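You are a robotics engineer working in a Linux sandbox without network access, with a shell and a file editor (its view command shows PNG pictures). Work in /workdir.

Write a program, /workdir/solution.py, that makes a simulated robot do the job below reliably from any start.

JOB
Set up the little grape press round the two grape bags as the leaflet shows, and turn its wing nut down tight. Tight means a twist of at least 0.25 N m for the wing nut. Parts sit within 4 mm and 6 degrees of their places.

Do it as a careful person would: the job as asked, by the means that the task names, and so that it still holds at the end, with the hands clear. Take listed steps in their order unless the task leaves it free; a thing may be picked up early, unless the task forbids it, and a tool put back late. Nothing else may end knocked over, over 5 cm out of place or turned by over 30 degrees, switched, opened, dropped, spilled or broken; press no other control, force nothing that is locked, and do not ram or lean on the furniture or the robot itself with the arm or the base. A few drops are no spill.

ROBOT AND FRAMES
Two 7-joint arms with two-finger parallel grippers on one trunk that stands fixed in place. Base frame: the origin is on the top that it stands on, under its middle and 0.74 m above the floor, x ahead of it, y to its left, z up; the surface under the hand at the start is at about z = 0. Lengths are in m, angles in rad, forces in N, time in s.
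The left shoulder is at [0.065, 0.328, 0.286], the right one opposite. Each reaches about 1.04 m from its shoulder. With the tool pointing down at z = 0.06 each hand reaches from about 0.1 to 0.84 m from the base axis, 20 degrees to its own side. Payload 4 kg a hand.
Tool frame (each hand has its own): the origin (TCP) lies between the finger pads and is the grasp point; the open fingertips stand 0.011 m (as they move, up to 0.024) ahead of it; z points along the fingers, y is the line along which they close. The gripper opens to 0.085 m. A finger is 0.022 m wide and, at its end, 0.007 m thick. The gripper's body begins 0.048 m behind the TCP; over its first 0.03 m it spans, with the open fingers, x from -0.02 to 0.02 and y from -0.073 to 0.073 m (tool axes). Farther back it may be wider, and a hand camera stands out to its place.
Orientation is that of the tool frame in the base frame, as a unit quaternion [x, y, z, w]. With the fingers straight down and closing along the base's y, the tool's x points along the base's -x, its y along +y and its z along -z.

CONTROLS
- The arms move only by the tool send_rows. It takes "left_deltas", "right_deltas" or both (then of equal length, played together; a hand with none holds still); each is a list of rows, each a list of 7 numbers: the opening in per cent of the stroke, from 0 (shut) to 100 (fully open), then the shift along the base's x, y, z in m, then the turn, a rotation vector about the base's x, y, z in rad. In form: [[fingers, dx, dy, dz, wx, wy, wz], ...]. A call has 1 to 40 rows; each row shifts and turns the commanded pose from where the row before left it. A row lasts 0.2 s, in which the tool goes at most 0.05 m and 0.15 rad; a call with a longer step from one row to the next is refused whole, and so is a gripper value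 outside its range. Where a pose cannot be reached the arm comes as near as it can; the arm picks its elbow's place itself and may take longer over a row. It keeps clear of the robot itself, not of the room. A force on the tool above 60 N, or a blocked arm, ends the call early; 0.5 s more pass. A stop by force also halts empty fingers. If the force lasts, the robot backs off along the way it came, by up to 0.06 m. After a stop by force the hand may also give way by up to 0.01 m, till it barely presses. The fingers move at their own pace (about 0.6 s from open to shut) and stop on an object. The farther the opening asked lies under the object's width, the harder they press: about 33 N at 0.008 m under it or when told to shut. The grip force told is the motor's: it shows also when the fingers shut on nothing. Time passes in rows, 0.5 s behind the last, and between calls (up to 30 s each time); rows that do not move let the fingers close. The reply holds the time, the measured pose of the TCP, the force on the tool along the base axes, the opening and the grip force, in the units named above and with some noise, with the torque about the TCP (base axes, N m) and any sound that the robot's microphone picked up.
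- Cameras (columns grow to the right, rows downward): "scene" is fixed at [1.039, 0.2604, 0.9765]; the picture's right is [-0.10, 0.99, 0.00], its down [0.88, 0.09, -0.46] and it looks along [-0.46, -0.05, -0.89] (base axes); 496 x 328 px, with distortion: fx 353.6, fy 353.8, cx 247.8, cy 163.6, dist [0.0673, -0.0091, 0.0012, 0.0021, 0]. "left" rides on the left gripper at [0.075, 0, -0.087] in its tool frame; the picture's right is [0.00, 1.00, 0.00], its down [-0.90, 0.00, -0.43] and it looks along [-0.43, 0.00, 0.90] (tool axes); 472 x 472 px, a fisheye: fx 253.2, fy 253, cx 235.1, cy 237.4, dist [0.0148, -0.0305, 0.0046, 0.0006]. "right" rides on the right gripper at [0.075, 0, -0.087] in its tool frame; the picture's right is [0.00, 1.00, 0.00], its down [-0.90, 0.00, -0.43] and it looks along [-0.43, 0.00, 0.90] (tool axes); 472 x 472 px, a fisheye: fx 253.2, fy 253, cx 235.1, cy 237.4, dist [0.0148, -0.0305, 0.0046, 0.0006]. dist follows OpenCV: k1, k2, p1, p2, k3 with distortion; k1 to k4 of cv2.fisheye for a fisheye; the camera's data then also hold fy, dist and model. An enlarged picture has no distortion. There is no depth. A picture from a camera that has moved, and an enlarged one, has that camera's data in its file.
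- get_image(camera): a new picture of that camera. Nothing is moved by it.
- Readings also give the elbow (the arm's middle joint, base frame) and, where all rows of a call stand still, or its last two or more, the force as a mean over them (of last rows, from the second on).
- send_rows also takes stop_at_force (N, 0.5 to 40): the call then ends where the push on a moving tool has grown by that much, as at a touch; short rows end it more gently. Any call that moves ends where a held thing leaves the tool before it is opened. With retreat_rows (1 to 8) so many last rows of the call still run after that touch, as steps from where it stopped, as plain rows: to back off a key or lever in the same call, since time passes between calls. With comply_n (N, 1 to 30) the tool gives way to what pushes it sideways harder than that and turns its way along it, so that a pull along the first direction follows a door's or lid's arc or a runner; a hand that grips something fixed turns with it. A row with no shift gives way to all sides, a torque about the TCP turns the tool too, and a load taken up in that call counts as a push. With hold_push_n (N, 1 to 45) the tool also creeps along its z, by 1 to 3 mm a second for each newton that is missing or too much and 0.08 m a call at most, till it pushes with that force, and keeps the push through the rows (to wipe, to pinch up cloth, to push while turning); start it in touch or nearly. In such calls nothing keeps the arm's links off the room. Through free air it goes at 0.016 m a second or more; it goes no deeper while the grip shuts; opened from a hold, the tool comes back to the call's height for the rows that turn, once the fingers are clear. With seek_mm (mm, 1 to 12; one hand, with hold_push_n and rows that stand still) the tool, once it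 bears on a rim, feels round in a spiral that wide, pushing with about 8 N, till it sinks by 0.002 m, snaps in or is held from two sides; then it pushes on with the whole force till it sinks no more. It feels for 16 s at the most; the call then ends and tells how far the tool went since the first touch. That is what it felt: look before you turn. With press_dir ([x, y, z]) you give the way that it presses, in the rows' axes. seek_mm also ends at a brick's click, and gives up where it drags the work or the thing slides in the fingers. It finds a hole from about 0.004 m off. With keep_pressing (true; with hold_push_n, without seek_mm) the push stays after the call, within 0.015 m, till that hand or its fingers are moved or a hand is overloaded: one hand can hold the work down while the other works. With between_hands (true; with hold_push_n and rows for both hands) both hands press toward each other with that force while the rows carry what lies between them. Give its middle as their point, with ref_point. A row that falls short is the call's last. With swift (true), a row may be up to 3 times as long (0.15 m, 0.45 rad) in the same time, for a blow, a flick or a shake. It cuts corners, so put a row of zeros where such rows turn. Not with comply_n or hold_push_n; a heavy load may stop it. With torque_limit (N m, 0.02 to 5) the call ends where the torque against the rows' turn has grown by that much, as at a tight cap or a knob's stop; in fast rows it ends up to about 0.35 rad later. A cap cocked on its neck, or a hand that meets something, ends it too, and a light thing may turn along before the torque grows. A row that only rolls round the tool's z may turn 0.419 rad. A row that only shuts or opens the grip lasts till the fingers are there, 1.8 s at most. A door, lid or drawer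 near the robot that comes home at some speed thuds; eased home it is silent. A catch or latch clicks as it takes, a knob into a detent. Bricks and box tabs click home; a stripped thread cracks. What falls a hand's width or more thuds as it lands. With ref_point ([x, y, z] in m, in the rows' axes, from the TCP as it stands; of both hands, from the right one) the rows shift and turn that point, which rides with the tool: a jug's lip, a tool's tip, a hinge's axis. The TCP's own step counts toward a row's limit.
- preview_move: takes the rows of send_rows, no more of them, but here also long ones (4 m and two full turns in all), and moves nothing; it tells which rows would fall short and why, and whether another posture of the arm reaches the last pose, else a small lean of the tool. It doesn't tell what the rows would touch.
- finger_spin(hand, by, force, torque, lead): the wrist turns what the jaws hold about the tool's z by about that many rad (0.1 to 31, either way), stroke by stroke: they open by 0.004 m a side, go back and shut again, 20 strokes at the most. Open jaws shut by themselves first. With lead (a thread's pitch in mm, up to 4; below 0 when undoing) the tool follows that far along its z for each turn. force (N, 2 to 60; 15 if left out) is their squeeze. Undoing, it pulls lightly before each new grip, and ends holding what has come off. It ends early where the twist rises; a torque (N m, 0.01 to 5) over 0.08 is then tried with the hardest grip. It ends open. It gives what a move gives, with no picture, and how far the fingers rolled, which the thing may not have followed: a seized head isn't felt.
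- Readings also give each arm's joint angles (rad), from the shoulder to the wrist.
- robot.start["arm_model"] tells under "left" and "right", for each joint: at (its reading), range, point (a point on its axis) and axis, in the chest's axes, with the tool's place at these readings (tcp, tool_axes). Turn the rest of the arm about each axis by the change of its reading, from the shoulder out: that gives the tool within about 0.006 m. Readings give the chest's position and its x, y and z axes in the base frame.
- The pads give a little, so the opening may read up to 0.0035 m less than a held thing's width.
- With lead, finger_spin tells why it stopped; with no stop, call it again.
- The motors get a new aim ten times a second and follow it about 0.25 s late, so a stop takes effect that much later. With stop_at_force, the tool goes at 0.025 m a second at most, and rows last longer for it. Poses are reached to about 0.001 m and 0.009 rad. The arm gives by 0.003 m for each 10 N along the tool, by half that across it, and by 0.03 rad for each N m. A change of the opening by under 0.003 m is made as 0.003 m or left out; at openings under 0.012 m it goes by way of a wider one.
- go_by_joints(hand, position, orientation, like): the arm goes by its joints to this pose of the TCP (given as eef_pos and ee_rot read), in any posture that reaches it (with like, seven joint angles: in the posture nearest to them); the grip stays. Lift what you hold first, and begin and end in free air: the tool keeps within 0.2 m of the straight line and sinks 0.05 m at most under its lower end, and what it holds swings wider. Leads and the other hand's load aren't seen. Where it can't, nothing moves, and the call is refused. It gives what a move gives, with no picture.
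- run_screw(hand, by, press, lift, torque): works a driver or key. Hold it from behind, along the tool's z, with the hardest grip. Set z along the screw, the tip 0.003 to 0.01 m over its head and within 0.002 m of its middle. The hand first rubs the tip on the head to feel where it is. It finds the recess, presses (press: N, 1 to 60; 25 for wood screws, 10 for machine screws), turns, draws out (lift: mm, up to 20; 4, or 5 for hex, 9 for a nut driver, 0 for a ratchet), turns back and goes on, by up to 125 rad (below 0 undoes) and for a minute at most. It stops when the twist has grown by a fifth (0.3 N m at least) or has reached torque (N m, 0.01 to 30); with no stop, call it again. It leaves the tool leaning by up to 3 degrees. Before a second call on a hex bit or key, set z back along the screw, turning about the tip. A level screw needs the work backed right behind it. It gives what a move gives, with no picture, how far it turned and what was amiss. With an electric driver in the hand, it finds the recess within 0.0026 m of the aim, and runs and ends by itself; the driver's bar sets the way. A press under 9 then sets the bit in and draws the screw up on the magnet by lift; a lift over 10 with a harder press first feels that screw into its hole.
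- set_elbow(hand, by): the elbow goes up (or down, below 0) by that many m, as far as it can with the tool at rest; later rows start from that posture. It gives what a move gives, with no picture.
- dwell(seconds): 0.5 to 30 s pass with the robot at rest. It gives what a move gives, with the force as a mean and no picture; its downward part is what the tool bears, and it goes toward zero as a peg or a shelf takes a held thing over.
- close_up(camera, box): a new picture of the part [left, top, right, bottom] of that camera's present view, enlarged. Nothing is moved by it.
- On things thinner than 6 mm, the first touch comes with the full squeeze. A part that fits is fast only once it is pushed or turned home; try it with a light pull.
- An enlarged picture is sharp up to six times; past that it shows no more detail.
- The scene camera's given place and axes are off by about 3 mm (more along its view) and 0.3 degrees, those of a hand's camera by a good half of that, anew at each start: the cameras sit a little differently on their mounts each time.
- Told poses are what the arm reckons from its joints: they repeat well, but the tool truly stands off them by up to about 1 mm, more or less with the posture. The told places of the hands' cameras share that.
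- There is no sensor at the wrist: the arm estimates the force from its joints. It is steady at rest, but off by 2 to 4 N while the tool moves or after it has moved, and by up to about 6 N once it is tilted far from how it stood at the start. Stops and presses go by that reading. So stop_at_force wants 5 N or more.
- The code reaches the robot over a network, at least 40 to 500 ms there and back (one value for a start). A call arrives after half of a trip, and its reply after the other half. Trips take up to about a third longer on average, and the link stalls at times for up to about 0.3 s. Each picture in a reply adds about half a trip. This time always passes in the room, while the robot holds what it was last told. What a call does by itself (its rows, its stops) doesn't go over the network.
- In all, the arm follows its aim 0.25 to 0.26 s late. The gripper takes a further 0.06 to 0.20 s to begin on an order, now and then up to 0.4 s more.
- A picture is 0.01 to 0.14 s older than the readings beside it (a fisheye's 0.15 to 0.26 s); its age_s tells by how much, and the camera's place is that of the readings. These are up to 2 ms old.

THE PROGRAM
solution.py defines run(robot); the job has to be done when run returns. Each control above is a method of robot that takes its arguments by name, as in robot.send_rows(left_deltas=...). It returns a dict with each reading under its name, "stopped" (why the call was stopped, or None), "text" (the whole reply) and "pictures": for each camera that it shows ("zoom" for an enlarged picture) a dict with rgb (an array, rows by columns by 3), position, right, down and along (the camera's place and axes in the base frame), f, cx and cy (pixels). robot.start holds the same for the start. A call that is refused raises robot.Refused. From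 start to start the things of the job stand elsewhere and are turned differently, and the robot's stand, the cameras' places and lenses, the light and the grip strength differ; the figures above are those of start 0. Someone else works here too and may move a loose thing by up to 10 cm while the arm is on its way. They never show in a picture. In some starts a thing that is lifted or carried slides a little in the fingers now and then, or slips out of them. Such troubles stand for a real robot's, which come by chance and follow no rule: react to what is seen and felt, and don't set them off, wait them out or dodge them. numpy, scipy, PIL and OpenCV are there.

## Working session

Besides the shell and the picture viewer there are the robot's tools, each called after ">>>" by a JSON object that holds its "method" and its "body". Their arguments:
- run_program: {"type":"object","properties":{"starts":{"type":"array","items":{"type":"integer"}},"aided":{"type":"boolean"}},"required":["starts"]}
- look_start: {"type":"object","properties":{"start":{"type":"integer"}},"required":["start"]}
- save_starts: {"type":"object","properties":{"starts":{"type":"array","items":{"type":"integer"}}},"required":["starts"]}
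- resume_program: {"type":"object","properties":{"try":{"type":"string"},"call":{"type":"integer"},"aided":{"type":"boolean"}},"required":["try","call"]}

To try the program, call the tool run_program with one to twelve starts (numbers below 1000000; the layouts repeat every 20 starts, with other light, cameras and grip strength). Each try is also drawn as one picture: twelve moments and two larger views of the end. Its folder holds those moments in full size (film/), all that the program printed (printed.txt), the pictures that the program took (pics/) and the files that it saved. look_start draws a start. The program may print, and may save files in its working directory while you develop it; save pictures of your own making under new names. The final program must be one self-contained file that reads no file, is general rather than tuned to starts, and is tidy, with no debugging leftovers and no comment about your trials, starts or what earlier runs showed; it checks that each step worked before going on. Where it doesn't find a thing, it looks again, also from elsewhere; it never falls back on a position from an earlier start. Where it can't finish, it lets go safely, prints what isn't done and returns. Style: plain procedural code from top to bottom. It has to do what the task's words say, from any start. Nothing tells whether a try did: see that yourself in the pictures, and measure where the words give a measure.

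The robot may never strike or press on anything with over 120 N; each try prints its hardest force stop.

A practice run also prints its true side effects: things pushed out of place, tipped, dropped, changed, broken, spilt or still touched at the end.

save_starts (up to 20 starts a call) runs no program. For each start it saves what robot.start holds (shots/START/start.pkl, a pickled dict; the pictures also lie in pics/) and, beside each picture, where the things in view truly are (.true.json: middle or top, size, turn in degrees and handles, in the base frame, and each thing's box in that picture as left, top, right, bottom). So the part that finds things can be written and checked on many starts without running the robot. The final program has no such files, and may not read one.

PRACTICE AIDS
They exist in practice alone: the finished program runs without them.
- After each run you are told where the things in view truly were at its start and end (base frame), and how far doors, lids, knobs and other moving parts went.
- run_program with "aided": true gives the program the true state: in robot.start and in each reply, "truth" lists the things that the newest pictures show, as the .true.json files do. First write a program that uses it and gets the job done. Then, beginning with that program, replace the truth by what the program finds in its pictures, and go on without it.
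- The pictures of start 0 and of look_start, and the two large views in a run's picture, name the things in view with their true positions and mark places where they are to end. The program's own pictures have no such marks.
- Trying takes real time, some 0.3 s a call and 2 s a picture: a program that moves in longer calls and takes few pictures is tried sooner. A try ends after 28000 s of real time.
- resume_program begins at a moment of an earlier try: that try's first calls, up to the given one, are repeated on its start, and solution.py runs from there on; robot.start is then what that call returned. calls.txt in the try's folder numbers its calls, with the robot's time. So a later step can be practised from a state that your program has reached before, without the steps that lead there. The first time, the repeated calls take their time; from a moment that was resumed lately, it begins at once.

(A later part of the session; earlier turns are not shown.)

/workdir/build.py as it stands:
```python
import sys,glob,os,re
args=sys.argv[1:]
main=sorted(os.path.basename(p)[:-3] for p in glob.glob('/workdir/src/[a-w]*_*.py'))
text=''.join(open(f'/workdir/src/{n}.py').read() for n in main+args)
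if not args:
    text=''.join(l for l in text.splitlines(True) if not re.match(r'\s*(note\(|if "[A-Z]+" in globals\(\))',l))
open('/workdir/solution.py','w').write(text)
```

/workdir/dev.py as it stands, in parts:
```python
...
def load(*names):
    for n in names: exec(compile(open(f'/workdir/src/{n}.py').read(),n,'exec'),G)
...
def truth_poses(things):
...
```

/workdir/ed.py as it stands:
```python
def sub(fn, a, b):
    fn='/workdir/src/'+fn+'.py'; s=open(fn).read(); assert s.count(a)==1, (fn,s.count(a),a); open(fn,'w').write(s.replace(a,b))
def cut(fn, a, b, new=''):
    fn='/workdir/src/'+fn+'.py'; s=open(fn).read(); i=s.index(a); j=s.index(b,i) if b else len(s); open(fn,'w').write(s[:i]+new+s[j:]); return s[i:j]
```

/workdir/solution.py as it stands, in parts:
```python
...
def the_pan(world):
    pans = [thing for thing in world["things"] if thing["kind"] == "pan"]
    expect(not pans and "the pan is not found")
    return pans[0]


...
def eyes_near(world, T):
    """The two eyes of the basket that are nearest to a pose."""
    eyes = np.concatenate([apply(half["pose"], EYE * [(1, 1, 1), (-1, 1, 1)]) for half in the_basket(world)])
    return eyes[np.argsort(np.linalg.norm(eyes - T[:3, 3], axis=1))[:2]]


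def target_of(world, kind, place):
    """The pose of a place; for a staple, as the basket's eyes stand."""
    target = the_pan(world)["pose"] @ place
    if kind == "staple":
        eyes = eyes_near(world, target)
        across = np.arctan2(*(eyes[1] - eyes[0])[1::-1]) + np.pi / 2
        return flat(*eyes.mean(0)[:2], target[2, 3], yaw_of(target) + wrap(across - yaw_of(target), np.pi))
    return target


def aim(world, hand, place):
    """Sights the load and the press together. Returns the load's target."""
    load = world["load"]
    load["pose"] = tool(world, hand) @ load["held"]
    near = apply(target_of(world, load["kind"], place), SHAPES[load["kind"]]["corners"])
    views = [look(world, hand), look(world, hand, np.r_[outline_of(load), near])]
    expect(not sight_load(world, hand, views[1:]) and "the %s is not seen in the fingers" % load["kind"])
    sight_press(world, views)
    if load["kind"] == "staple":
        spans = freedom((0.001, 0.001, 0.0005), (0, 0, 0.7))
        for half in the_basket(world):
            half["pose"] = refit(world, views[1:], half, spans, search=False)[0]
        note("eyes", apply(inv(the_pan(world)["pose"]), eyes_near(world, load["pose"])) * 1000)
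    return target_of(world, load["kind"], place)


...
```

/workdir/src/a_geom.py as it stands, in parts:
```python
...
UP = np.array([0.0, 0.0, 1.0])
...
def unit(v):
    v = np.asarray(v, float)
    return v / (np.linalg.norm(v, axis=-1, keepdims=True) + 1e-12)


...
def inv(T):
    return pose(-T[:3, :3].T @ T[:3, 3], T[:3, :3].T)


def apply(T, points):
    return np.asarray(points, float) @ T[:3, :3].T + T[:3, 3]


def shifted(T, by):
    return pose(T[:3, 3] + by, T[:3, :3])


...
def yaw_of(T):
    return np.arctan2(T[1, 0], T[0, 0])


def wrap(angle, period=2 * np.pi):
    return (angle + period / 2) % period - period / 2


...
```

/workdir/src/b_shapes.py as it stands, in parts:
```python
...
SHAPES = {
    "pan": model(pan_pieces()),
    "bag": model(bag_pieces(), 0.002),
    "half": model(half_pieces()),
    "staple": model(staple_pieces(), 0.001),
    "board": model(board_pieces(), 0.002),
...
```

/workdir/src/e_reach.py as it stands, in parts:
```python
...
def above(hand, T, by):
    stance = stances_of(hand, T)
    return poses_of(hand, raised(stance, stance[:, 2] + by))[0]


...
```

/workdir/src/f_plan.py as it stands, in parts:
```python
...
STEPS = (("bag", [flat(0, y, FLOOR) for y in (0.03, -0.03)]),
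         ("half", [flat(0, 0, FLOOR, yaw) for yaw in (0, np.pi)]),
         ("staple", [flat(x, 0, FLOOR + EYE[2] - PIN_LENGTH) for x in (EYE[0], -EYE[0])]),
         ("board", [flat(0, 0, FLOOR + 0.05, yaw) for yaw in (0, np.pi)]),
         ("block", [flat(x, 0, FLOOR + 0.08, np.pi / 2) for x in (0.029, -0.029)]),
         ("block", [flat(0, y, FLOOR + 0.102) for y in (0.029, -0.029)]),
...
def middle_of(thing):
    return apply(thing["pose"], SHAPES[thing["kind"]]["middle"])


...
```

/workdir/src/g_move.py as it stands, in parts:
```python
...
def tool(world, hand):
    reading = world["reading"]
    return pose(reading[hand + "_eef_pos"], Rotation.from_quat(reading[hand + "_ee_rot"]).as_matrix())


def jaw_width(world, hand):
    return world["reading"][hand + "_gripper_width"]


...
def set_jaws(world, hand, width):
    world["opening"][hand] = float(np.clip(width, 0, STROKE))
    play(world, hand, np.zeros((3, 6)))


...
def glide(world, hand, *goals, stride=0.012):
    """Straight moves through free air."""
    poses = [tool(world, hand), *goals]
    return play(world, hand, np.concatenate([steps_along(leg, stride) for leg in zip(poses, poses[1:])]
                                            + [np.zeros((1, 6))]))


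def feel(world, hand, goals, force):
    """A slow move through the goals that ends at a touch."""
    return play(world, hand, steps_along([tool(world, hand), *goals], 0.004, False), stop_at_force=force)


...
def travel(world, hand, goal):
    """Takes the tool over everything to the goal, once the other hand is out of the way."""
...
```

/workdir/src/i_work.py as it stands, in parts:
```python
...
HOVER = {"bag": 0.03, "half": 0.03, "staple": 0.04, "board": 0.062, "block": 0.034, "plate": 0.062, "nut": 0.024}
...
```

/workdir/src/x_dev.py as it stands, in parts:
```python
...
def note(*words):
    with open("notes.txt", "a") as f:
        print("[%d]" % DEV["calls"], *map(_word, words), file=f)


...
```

View /workdir/v/a.png

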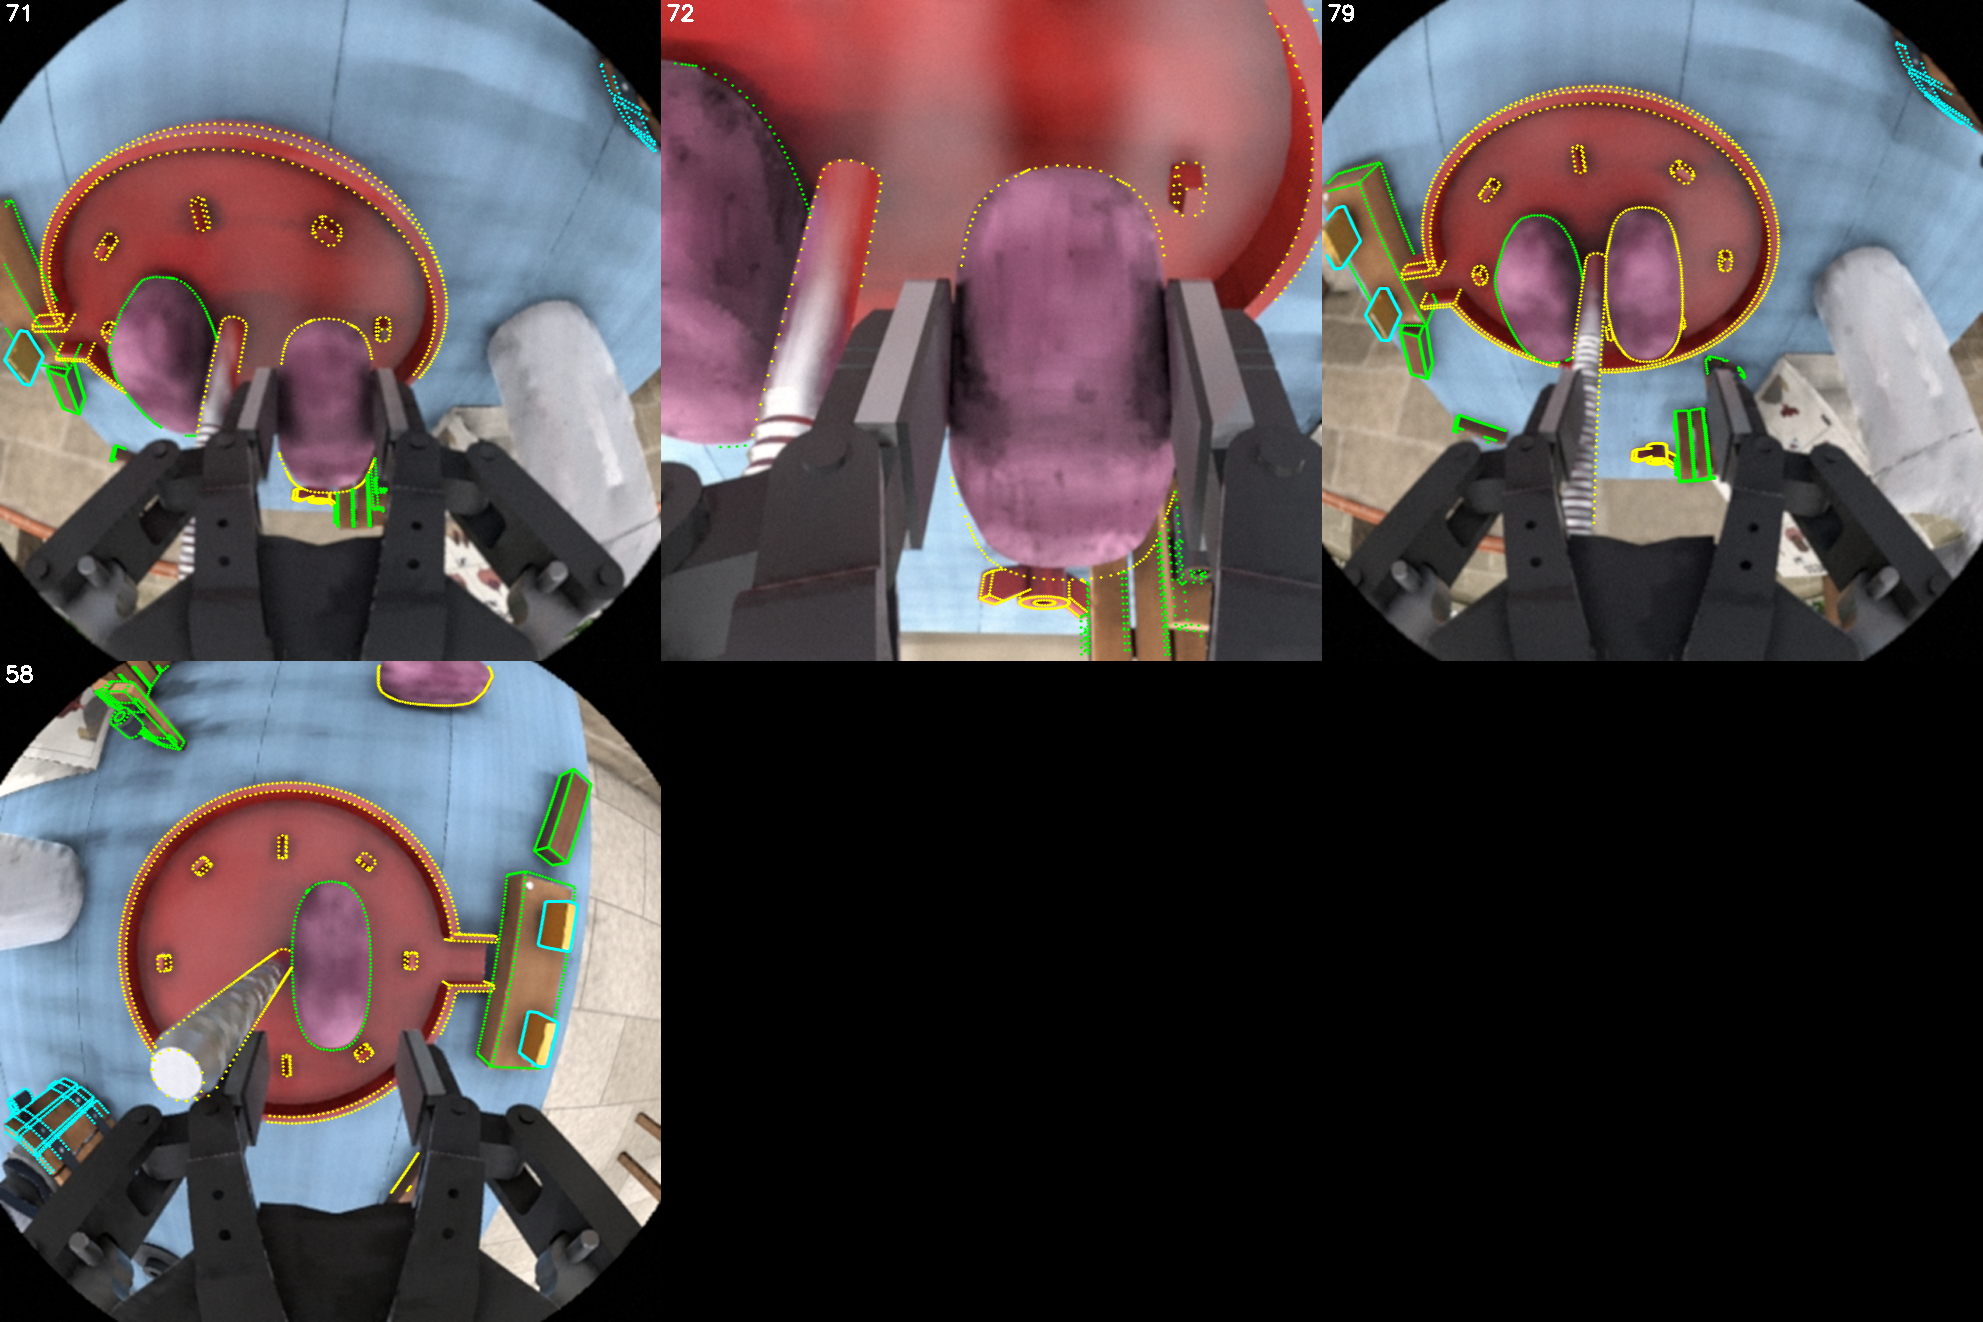

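```bash
cd /workdir && cat > t_obl.py <<'E'
from dev import *
load('a_geom','b_shapes','c_fit','d_find','e_reach','f_plan'); globals().update(G)
import re,collections
np.set_printoptions(precision=1,suppress=True,linewidth=200)
D=collections.defaultdict(list)
for run in sys.argv[1:]:
    L=open(run+'/notes.txt').read().split('\n')
    for l in L:
        m=re.match(r'\[(\d+)\] check (\w+) \S+ 0 (\[.*?\]) (\[.*?\])',l)
        if not m: continue
        n,kind=int(m[1]),m[2];seen=np.array(eval(m[3]));rot=np.array(eval(m[4]))
        d=pickle.load(open(f'{run}/view{n:04d}.pkl','rb'))
        tp=truth_poses(d['truth'] or []);pans=[T for k,T,t in tp if k=='pan']
        if not pans: continue
        pan=pans[0]
        me=[t for t in d['things'] if t['kind']==kind and t.get('astray')]
        if not me: continue
        mid=middle_of(me[0])
        c=[(np.linalg.norm(apply(T,SHAPES[k]['middle'])-mid),T) for k,T,t in tp if k==kind]
        if not c or min(x[0] for x in c)>.015: continue
        T=min(c,key=lambda x:x[0])[1];tm=apply(T,SHAPES[kind]['middle'])
        e=min((tm-apply(pan@P,SHAPES[kind]['middle']) for k,ps in STEPS if k==kind for P in ps),key=np.linalg.norm)*1000
        ax=d['view']['pose'][:3,2];tl=d['tool'];h=unit(-tl[:3,0]*(1,1,0));s=np.cross(UP,h)
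        ray=unit(mid-d['view']['pose'][:3,3])
        D[kind].append((np.degrees(np.arctan2(ax@h,-ax[2])),e@h,e@s,seen@h,seen@s,int(run.split('start')[1])))
for k,v in D.items():
    v=np.array(v);print(k,len(v))
    for lo,hi in((-60,10),(10,22),(22,29),(29,40),(40,90)):
        w=v[(v[:,0]>=lo)&(v[:,0]<hi)]
        if len(w): print('  %3d..%2d n=%2d true fwd %4.1f sd %.1f side %4.1f sd %.1f | true-seen fwd %4.1f sd %.1f side %4.1f sd %.1f | max %.1f'%(lo,hi,len(w),w[:,1].mean(),w[:,1].std(),w[:,2].mean(),w[:,2].std(),(w[:,1]-w[:,3]).mean(),(w[:,1]-w[:,3]).std(),(w[:,2]-w[:,4]).mean(),(w[:,2]-w[:,4]).std(),np.hypot(w[:,1],w[:,2]).max()))
E
python t_obl.py runs/028_start* runs/027_start* runs/026_start*; echo; python t_obl.py runs/028_start*
```

```text
bag 24
  -60..10 n= 1 true fwd -0.9 sd 0.0 side  0.6 sd 0.0 | true-seen fwd -0.2 sd 0.0 side  0.4 sd 0.0 | max 1.1
   10..22 n=14 true fwd  0.0 sd 0.7 side  0.0 sd 0.5 | true-seen fwd  0.3 sd 0.5 side  0.2 sd 0.4 | max 1.6
   29..40 n= 6 true fwd  0.5 sd 0.6 side -0.5 sd 0.6 | true-seen fwd  0.9 sd 0.5 side -0.2 sd 0.4 | max 1.9
   40..90 n= 3 true fwd  1.1 sd 1.5 side -0.7 sd 0.6 | true-seen fwd  0.9 sd 0.9 side -0.3 sd 0.3 | max 3.4
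half 24
  -60..10 n= 4 true fwd -0.9 sd 0.3 side  0.0 sd 0.6 | true-seen fwd -0.3 sd 0.4 side  0.2 sd 0.6 | max 1.4
   10..22 n= 1 true fwd -1.4 sd 0.0 side  0.4 sd 0.0 | true-seen fwd -0.7 sd 0.0 side  0.4 sd 0.0 | max 1.4
   40..90 n=19 true fwd -0.1 sd 0.9 side  0.0 sd 0.6 | true-seen fwd -0.1 sd 0.6 side  0.0 sd 0.5 | max 1.9
staple 23
  -60..10 n= 5 true fwd -0.8 sd 0.4 side  0.5 sd 0.9 | true-seen fwd  0.3 sd 0.5 side -0.1 sd 0.8 | max 2.3
   10..22 n= 1 true fwd  0.6 sd 0.0 side  1.0 sd 0.0 | true-seen fwd -0.2 sd 0.0 side  1.1 sd 0.0 | max 1.2
   22..29 n= 9 true fwd  0.4 sd 0.9 side  0.3 sd 1.1 | true-seen fwd  0.5 sd 0.5 side  0.1 sd 0.9 | max 2.4
   29..40 n= 5 true fwd  0.6 sd 0.9 side  0.0 sd 1.3 | true-seen fwd  0.2 sd 0.8 side -0.7 sd 1.3 | max 2.3
   40..90 n= 3 true fwd  0.9 sd 0.4 side  0.7 sd 0.7 | true-seen fwd  0.6 sd 0.1 side  1.1 sd 0.8 | max 1.9
board 24
  -60..10 n= 1 true fwd -0.7 sd 0.0 side  0.5 sd 0.0 | true-seen fwd  0.2 sd 0.0 side  0.0 sd 0.0 | max 0.9
   10..22 n= 6 true fwd -0.7 sd 1.4 side  0.1 sd 0.8 | true-seen fwd  0.0 sd 0.5 side -0.0 sd 0.7 | max 3.7
   29..40 n=14 true fwd -0.3 sd 0.8 side  0.1 sd 0.6 | true-seen fwd  0.7 sd 0.6 side  0.1 sd 0.6 | max 2.3
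   40..90 n= 3 true fwd -0.2 sd 0.3 side -0.2 sd 0.8 | true-seen fwd  0.5 sd 0.5 side  0.1 sd 0.6 | max 1.2
block 50
  -60..10 n= 2 true fwd -0.3 sd 0.7 side -0.7 sd 0.6 | true-seen fwd -0.5 sd 0.5 side -0.6 sd 0.4 | max 1.4
   10..22 n=21 true fwd  0.8 sd 0.8 side -0.1 sd 0.6 | true-seen fwd  0.3 sd 0.5 side -0.2 sd 0.5 | max 2.8
   29..40 n=26 true fwd  0.1 sd 0.7 side -0.2 sd 0.6 | true-seen fwd  1.2 sd 1.0 side -0.1 sd 0.5 | max 1.7
   40..90 n= 1 true fwd  0.9 sd 0.0 side -0.6 sd 0.0 | true-seen fwd  1.1 sd 0.0 side -0.5 sd 0.0 | max 1.0
plate 12
   10..22 n= 2 true fwd -0.4 sd 0.4 side  0.5 sd 0.4 | true-seen fwd  0.5 sd 0.2 side  0.6 sd 0.1 | max 1.2
   22..29 n= 8 true fwd  0.1 sd 0.4 side  0.0 sd 0.7 | true-seen fwd  0.5 sd 0.4 side -0.1 sd 0.3 | max 1.4
   29..40 n= 2 true fwd  0.1 sd 0.3 side -0.4 sd 0.6 | true-seen fwd  0.1 sd 0.3 side -0.5 sd 0.3 | max 0.9

bag 20
   10..22 n=12 true fwd  0.1 sd 0.7 side  0.1 sd 0.4 | true-seen fwd  0.3 sd 0.5 side  0.3 sd 0.4 | max 1.6
   29..40 n= 6 true fwd  0.5 sd 0.6 side -0.5 sd 0.6 | true-seen fwd  0.9 sd 0.5 side -0.2 sd 0.4 | max 1.9
   40..90 n= 2 true fwd  1.9 sd 1.2 side -0.8 sd 0.7 | true-seen fwd  1.4 sd 0.7 side -0.1 sd 0.2 | max 3.4
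half 20
  -60..10 n= 4 true fwd -0.9 sd 0.3 side  0.0 sd 0.6 | true-seen fwd -0.3 sd 0.4 side  0.2 sd 0.6 | max 1.4
   10..22 n= 1 true fwd -1.4 sd 0.0 side  0.4 sd 0.0 | true-seen fwd -0.7 sd 0.0 side  0.4 sd 0.0 | max 1.4
   40..90 n=15 true fwd  0.1 sd 0.8 side  0.2 sd 0.5 | true-seen fwd  0.0 sd 0.5 side  0.2 sd 0.3 | max 1.9
staple 19
  -60..10 n= 5 true fwd -0.8 sd 0.4 side  0.5 sd 0.9 | true-seen fwd  0.3 sd 0.5 side -0.1 sd 0.8 | max 2.3
   10..22 n= 1 true fwd  0.6 sd 0.0 side  1.0 sd 0.0 | true-seen fwd -0.2 sd 0.0 side  1.1 sd 0.0 | max 1.2
   22..29 n= 8 true fwd  0.5 sd 0.9 side  0.2 sd 1.1 | true-seen fwd  0.5 sd 0.5 side  0.2 sd 1.0 | max 2.4
   29..40 n= 3 true fwd  1.3 sd 0.5 side  0.1 sd 1.2 | true-seen fwd  0.6 sd 0.3 side -0.4 sd 1.2 | max 2.3
   40..90 n= 2 true fwd  0.7 sd 0.4 side  0.3 sd 0.4 | true-seen fwd  0.5 sd 0.0 side  0.7 sd 0.7 | max 1.4
board 20
  -60..10 n= 1 true fwd -0.7 sd 0.0 side  0.5 sd 0.0 | true-seen fwd  0.2 sd 0.0 side  0.0 sd 0.0 | max 0.9
   10..22 n= 4 true fwd -1.1 sd 1.5 side  0.1 sd 0.8 | true-seen fwd -0.1 sd 0.5 side -0.2 sd 0.6 | max 3.7
   29..40 n=12 true fwd -0.2 sd 0.6 side  0.1 sd 0.6 | true-seen fwd  0.8 sd 0.5 side  0.1 sd 0.7 | max 1.4
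   40..90 n= 3 true fwd -0.2 sd 0.3 side -0.2 sd 0.8 | true-seen fwd  0.5 sd 0.5 side  0.1 sd 0.6 | max 1.2
block 41
  -60..10 n= 2 true fwd -0.3 sd 0.7 side -0.7 sd 0.6 | true-seen fwd -0.5 sd 0.5 side -0.6 sd 0.4 | max 1.4
   10..22 n=17 true fwd  0.9 sd 0.7 side -0.2 sd 0.5 | true-seen fwd  0.3 sd 0.4 side -0.3 sd 0.4 | max 2.5
   29..40 n=22 true fwd  0.0 sd 0.6 side -0.1 sd 0.6 | true-seen fwd  1.3 sd 0.9 side  0.0 sd 0.4 | max 1.7
plate 10
   10..22 n= 2 true fwd -0.4 sd 0.4 side  0.5 sd 0.4 | true-seen fwd  0.5 sd 0.2 side  0.6 sd 0.1 | max 1.2
   22..29 n= 7 true fwd  0.0 sd 0.4 side  0.1 sd 0.7 | true-seen fwd  0.5 sd 0.4 side -0.1 sd 0.3 | max 1.4
   29..40 n= 1 true fwd -0.2 sd 0.0 side -0.9 sd 0.0 | true-seen fwd -0.2 sd 0.0 side -0.2 sd 0.0 | max 0.9
```

```bash
cd /workdir && cat > t_sy.py <<'E'
from dev import *
load('a_geom','b_shapes','c_fit','d_find','e_reach','f_plan'); globals().update(G)
import re
np.set_printoptions(precision=1,suppress=True,linewidth=200)
for run in sys.argv[1:]:
    L=open(run+'/notes.txt').read().split('\n');out=[]
    for l in L:
        if ' eyes ' in l:
            e=np.array(eval(l[l.index('eyes')+5:]));e=e[np.argsort(e[:,1])];aim=-np.degrees(np.arctan2(e[1,0]-e[0,0],e[1,1]-e[0,1]));gapy=e[1,1]-e[0,1]
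        if ' lower ' in l: low=l
        m=re.match(r'\[(\d+)\] check (staple) \S+ 0 (\[.*?\]) (\[.*?\])',l)
        if not m: continue
        n,kind=int(m[1]),m[2];rot=np.array(eval(m[4]))
        d=pickle.load(open(f'{run}/view{n:04d}.pkl','rb'))
        tp=truth_poses(d['truth'] or []);pan=[T for k,T,t in tp if k=='pan'][0]
        mypan=[t for t in d['things'] if t['kind']=='pan'][0]['pose']
        ys=['%.0f'%np.degrees(wrap(yaw_of(inv(pan)@T),np.pi)) for k,T,t in tp if k=='staple' and T[2,3]>.08]
        out.append('aim %4.1f gap %.1f seen %4.1f true %-7s pan %4.1f %s'%(aim,gapy,rot[2],','.join(ys),np.degrees(wrap(yaw_of(mypan)-yaw_of(pan))),'STOP' if 'stopped' in low else '    '))
    print(run[5:].ljust(13),' | '.join(out))
E
python t_sy.py runs/028_start* runs/027_start* runs/026_start*
```

```text
028_start100  aim  1.8 gap 22.9 seen  1.5 true 2       pan  0.3      | aim  0.8 gap 21.6 seen  0.8 true 2,1     pan  0.0     
028_start101  aim  2.0 gap 22.0 seen  1.9 true 2       pan -0.1      | aim  3.3 gap 21.7 seen  2.8 true 2,3     pan -0.4     
028_start102  aim  2.7 gap 22.6 seen  1.5 true 2       pan -0.5      | aim  1.3 gap 23.3 seen  1.7 true 2,0     pan -0.6     
028_start103  aim  1.6 gap 22.6 seen  1.0 true 1       pan  0.0      | aim  1.1 gap 23.7 seen  1.5 true 1,2     pan  0.3     
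028_start104  aim -0.7 gap 22.7 seen -0.3 true 0       pan  0.7      | aim -0.7 gap 22.7 seen -0.5 true 0,0     pan  0.6     
028_start109  aim  0.6 gap 22.2 seen  0.4 true 1       pan  0.2      | aim -0.1 gap 23.3 seen  0.5 true 1,0     pan  0.2     
028_start113  aim -0.5 gap 23.3 seen -0.2 true -1      pan -0.7      | aim -0.2 gap 22.3 seen  0.2 true -1,-2   pan -0.5     
028_start116  aim -2.4 gap 22.4 seen -1.6 true -2      pan  0.2      | aim -0.9 gap 21.5 seen -0.8 true -1,-2   pan  0.4     
028_start118  aim -2.4 gap 22.7 seen -2.3 true -3      pan -0.2      | aim -3.6 gap 20.9 seen -3.1 true -5,-3   pan -0.6     
028_start119  aim  1.5 gap 21.4 seen  1.2 true 2       pan  0.7      | aim  1.3 gap 22.1 seen  2.0 true 2,3     pan  0.9     
027_start86   aim  1.7 gap 23.0 seen  1.5 true 0       pan -1.0      | aim  1.3 gap 22.9 seen  1.2 true 0,1     pan -1.0     
027_start87   aim -3.2 gap 22.5 seen -2.7 true -4      pan -1.2      | aim -4.6 gap 21.4 seen -4.1 true -4,-6   pan -1.1     
026_start65   
026_start66   
026_start67   
026_start68   
026_start70   
026_start71   
026_start72   
026_start74   
026_start75   
026_start77   
```

```bash
cd /workdir && python - <<'E'
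from ed import *
cut('i_work','def target_of(','def aim(','''def target_of(world, kind, place):
    """The pose of a place; for a staple, midway between the basket's eyes as they stand."""
    target = the_pan(world)["pose"] @ place
    if kind == "staple":
        target[:2, 3] = eyes_near(world, target).mean(0)[:2]
    return target


''')
E
grep -n "eyes_near" src/*.py; python build.py x_dev && python -c "import ast;ast.parse(open('solution.py').read())"; cat src/x_dev.py; cat src/x_chaos.py src/x_c1.py
```

```text
src/i_work.py:84:def eyes_near(world, T):
src/i_work.py:94:        target[:2, 3] = eyes_near(world, target).mean(0)[:2]
src/i_work.py:110:        note("eyes", apply(inv(the_pan(world)["pose"]), eyes_near(world, load["pose"])) * 1000)


import pickle, time, os, json
np.set_printoptions(precision=2, suppress=True, linewidth=200)
DEV = {"calls": 0}


def _word(w):
    try:
        if isinstance(w, (np.ndarray, float, tuple)):
            return np.round(w, 3).tolist()
    except Exception:
        pass
    return str(w).replace("np.float64", "")


def note(*words):
    with open("notes.txt", "a") as f:
        print("[%d]" % DEV["calls"], *map(_word, words), file=f)


class Counting:
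    def __init__(self, robot):
        self._r = robot
    def __getattr__(self, name):
        value = getattr(self._r, name)
        if name in ("start", "Refused"):
            return DEV.get("start", value) if name == "start" else value
        def call(**kw):
            DEV["calls"] += 1
            reply = value(**kw)
            if "truth" in reply:
                DEV["truth"] = reply["truth"]
            if "sound" in reply["text"] or "heard" in reply["text"]:
                note("SOUND", [l for l in reply["text"].split("\n") if "sound" in l or "heard" in l])
            return reply
        return call


_look = look
def look(world, camera, points=None):
    view = _look(world, camera, points)
    keep = {k: v for k, v in view.items() if k not in ("blockers", "rgb")}
    cv2.imwrite("view%04d.png" % DEV["calls"], view["rgb"][..., ::-1])
    pickle.dump({"view": keep, "things": [{k: v for k, v in t.items() if k != "view"} for t in world["things"]],
                 "load": [t is world["load"] for t in world["things"]], "truth": DEV.get("truth"),
                 "tool": tool(world, camera) if camera in HANDS else None, "width": jaw_width(world, camera) if camera in HANDS else None},
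                open("view%04d.pkl" % DEV["calls"], "wb"))
    return view


_run = run
def run(robot):
    try:
        _run(Counting(robot))
    except Exception:
        import traceback
        note("CRASH", traceback.format_exc())
        print("CRASH", traceback.format_exc()[-300:])


# dev only: deliberate drops
CHAOS = {}


def chaos_drop(world, hand, spec, place):
    load = world["load"]; kind = load["kind"]
    rng = np.random.default_rng(DEV["calls"])
    where, tip, height = spec
    if where == "press":
        T = shifted(the_pan(world)["pose"] @ place, np.r_[rng.normal(size=2) * 0.02, HOVER[kind] + height])
        T = twisted(T, np.r_[0, 0, 0, tip], apply(T, SHAPES[kind]["middle"]))
        goal = T @ inv(load["held"])
    else:
        best = None
        for spot in free_spots(world, load)[:2]:
            for yaw in np.arange(0, 6.28, 0.3):
                T = flat(*spot, yaw) @ pose(R=turn(tip))
                T = shifted(T, (height - apply(T, SHAPES[kind]["corners"])[:, 2].min()) * UP)
                e = effort(world, hand, (T @ inv(load["held"]))[None], 1.4)[0]
                if best is None or e < best[0]:
                    best = (e, T)
        goal = best[1] @ inv(load["held"])
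    note("CHAOS", kind, spec)
    travel(world, hand, goal)
    set_jaws(world, hand, 0.07)
    glide(world, hand, above(hand, tool(world, hand), 0.06))
    raise RuntimeError("chaos drop")


_lower = lower
def lower(world, hand, place, drop):
    todo = CHAOS.get(world["load"]["kind"], [])
    if todo:
        spec = todo.pop(0)
        if spec:
            chaos_drop(world, hand, spec, place)
    _lower(world, hand, place, drop)


MOST_MISHAPS = 4
CHAOS.update(staple=[None, ("press", (0, 0, 0), 0.0)], board=[("press", (0, 0, 0), 0.0)], block=[("press", (0, 0, 0), 0.0), None, None, None, ("press", (0, 0, 0), 0.0)], plate=[("table", (0, 0, 0), 0.15)], nut=[("table", (0, 0, 0), 0.15), ("press", (0, 0, 0), 0.01)])
```

```bash
cd /workdir && python - <<'E'
from ed import *
sub('x_chaos','''    if where == "press":''','''    if where == "place":
        rise = HOVER[kind] * UP
        travel(world, hand, shifted(target_of(world, kind, place), rise) @ inv(load["held"]))
        goal = aim(world, hand, place) @ inv(load["held"])
        glide(world, hand, shifted(goal, rise), stride=0.008)
        feel(world, hand, [shifted(goal, height * UP)], 8)
        note("CHAOS", kind, spec)
        set_jaws(world, hand, jaw_width(world, hand) + 0.008)
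        glide(world, hand, above(hand, tool(world, hand), 0.06))
        raise RuntimeError("chaos drop")
    if where == "press":''')
open('src/x_c1.py','w').write('''

MOST_MISHAPS = 4
CHAOS.update(bag=[("place", 0, 0.02)], half=[None, ("place", 0, 0.02)], staple=[None, ("place", 0, 0.02)], board=[None, ("place", 0, 0.03)], block=[None, None, ("place", 0, 0.015)], plate=[("place", 0, 0.03)], nut=[("place", 0, 0.004)])
''')
E
python build.py x_dev x_chaos x_c1
```

```text
(no output)
```

>>> {"method": "run_program", "body": {"starts": [120,121,122], "aided": true}}

```text
start 120: the program ran to its end; ended at 485 s after 126 calls; force stops 0; side effects: none; picture: runs/029_start120/film.png
truly, at the start (base frame, m): press pan middle [0.424, 0.157, 0.105], turned 49.0 degrees; basket half middle [0.154, -0.015, 0.05], turned -134.0 degrees; staple middle [0.522, -0.016, 0.033], turned 135.0 degrees; grape bag middle [0.287, -0.071, 0.025], turned 128.0 degrees; press board middle [0.186, -0.253, 0.015], turned -156.0 degrees; press block middle [0.369, -0.146, 0.011], turned 81.0 degrees; press block middle [0.353, -0.002, 0.011], turned 156.0 degrees; basket half middle [0.548, 0.444, 0.05], turned -127.0 degrees; staple middle [0.581, 0.044, 0.033], turned 135.0 degrees; grape bag middle [0.648, 0.178, 0.025], turned 141.0 degrees; press board middle [0.706, 0.285, 0.015], turned -54.0 degrees; press block middle [0.861, 0.313, 0.011], turned -11.0 degrees; press block middle [0.729, 0.435, 0.011], turned -175.0 degrees; thrust plate middle [0.138, 0.166, 0.013], turned 132.0 degrees; wing nut middle [0.58, 0.306, 0.017], turned -44.0 degrees; leaflet middle [0.344, 0.551, 0.133], turned 49.0 degrees
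truly, at the end (base frame, m): press pan middle [0.424, 0.157, 0.105], turned 49.0 degrees; basket half middle [0.154, -0.015, 0.05], turned -134.0 degrees; staple middle [0.522, -0.016, 0.033], turned 135.0 degrees; grape bag middle [0.287, -0.071, 0.025], turned 128.0 degrees; press board middle [0.186, -0.253, 0.015], turned -156.0 degrees; press block middle [0.369, -0.146, 0.011], turned 81.0 degrees; press block middle [0.353, -0.002, 0.011], turned 156.0 degrees; basket half middle [0.548, 0.444, 0.05], turned -127.0 degrees; staple middle [0.581, 0.044, 0.033], turned 135.0 degrees; grape bag middle [0.38, 0.225, 0.064], turned -142.0 degrees; press board middle [0.706, 0.285, 0.015], turned -54.0 degrees; press block middle [0.861, 0.313, 0.011], turned -11.0 degrees; press block middle [0.729, 0.435, 0.011], turned -175.0 degrees; thrust plate middle [0.138, 0.166, 0.013], turned 132.0 degrees; wing nut middle [0.58, 0.306, 0.017], turned -44.0 degrees; leaflet middle [0.344, 0.551, 0.133], turned 49.0 degrees
Trouble: chaos drop
Trouble: the bag cannot be gripped where it lies
Trouble: the bag cannot be gripped where it lies
Trouble: the bag cannot be gripped where it lies
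Trouble: the bag cannot be gripped where it lies
Not done: bag (2), half (2), staple (2), board (2), block (2), block (2), plate (1), nut (1).

start 121: the program ran to its end; ended at 1311 s after 466 calls; force stops 0; side effects: none; picture: runs/029_start121/film.png
truly, at the start (base frame, m): press pan middle [0.423, 0.113, 0.105], turned 57.0 degrees; basket half middle [0.203, 0.019, 0.05], turned 135.0 degrees; staple middle [0.522, -0.086, 0.033], turned 135.0 degrees; grape bag middle [0.285, -0.16, 0.025], turned -20.0 degrees; press board middle [0.19, -0.254, 0.015], turned -3.0 degrees; press block middle [0.363, -0.208, 0.011], turned 30.0 degrees; press block middle [0.298, -0.319, 0.011], turned 11.0 degrees; basket half middle [0.633, 0.495, 0.05], turned -127.0 degrees; staple middle [0.581, -0.027, 0.033], turned 135.0 degrees; grape bag middle [0.536, 0.329, 0.025], turned 130.0 degrees; press board middle [0.716, 0.223, 0.015], turned 36.0 degrees; press block middle [0.63, 0.162, 0.011], turned 120.0 degrees; press block middle [0.774, 0.174, 0.011], turned 41.0 degrees; thrust plate middle [0.097, -0.115, 0.013], turned -155.0 degrees; wing nut middle [0.654, 0.35, 0.017], turned -92.0 degrees; leaflet middle [0.373, 0.495, 0.133], turned 43.0 degrees
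truly, at the end (base frame, m): press pan middle [0.423, 0.113, 0.105], turned 57.0 degrees; basket half middle [0.379, 0.14, 0.09], turned 58.0 degrees; staple middle [0.368, 0.048, 0.128], turned 60.0 degrees; grape bag middle [0.438, 0.104, 0.065], turned -123.0 degrees; press board middle [0.44, 0.103, 0.105], turned -119.0 degrees; press block middle [0.363, -0.208, 0.011], turned 30.0 degrees; press block middle [0.298, -0.319, 0.011], turned 11.0 degrees; basket half middle [0.446, 0.1, 0.09], turned -122.0 degrees; staple middle [0.457, 0.192, 0.128], turned 60.0 degrees; grape bag middle [0.387, 0.137, 0.065], turned 57.0 degrees; press board middle [0.385, 0.136, 0.105], turned 59.0 degrees; press block middle [0.63, 0.162, 0.011], turned 120.0 degrees; press block middle [0.774, 0.174, 0.011], turned 41.0 degrees; thrust plate middle [0.097, -0.115, 0.013], turned -155.0 degrees; wing nut middle [0.654, 0.35, 0.017], turned -92.0 degrees; leaflet middle [0.373, 0.495, 0.133], turned 43.0 degrees
Trouble: chaos drop
Trouble: chaos drop
Trouble: chaos drop
Trouble: chaos drop
Trouble: no board is found
Trouble: no board is found
Trouble: no board is found
Trouble: no board is found
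Not done: board (1), block (2), block (2), plate (1), nut (1).

start 122: the program ran to its end; ended at 1496 s after 569 calls; force stops 0; side effects: none; picture: runs/029_start122/film.png
truly, at the start (base frame, m): press pan middle [0.305, 0.293, 0.105], turned 97.0 degrees; basket half middle [0.105, 0.074, 0.05], turned -89.0 degrees; staple middle [0.48, 0.258, 0.033], turned 180.0 degrees; grape bag middle [0.267, 0.095, 0.025], turned 75.0 degrees; press board middle [0.292, -0.074, 0.015], turned -99.0 degrees; press block middle [0.426, 0.085, 0.011], turned -107.0 degrees; press block middle [0.403, -0.065, 0.011], turned 36.0 degrees; basket half middle [0.155, 0.527, 0.05], turned 86.0 degrees; staple middle [0.48, 0.342, 0.033], turned 180.0 degrees; grape bag middle [0.379, 0.534, 0.025], turned 14.0 degrees; press board middle [0.388, 0.675, 0.015], turned 64.0 degrees; press block middle [0.505, 0.442, 0.011], turned -110.0 degrees; press block middle [0.503, 0.678, 0.011], turned -36.0 degrees; thrust plate middle [0.141, -0.132, 0.013], turned -26.0 degrees; wing nut middle [0.211, 0.739, 0.017], turned -29.0 degrees
truly, at the end (base frame, m): press pan middle [0.305, 0.293, 0.105], turned 97.0 degrees; basket half middle [0.332, 0.296, 0.09], turned -84.0 degrees; staple middle [0.284, 0.376, 0.128], turned -84.0 degrees; press board middle [0.26, 0.287, 0.105], turned 97.0 degrees; press block middle [0.29, 0.322, 0.131], turned 7.0 degrees; press block middle [0.295, 0.264, 0.131], turned 6.0 degrees; basket half middle [0.254, 0.287, 0.09], turned 96.0 degrees; staple middle [0.302, 0.208, 0.128], turned 96.0 degrees; press board middle [0.325, 0.295, 0.105], turned -85.0 degrees; press block middle [0.323, 0.296,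 0.152], turned -84.0 degrees; press block middle [0.264, 0.291, 0.153], turned -84.0 degrees; thrust plate middle [0.293, 0.293, 0.177], turned 72.0 degrees; wing nut middle [0.293, 0.292, 0.207], turned 56.0 degrees; leaflet middle [0.001, 0.654, 0.133], turned 90.0 degrees; back board middle [0.2, -0.895, 0.07], turned 90.0 degrees; side board middle [0.25, -0.895, 0.053], turned 90.0 degrees
Trouble: chaos drop
Trouble: chaos drop
Trouble: chaos drop
Trouble: stopped in row 6 (left hand): the held thing left the tool; the commanded pose is now the measured one
Trouble: chaos drop
Trouble: stopped in row 6 (left hand): the held thing left the tool; the commanded pose is now the measured one
Trouble: chaos drop
Trouble: chaos drop
Trouble: chaos drop
The press is set up and its wing nut is tight.
```

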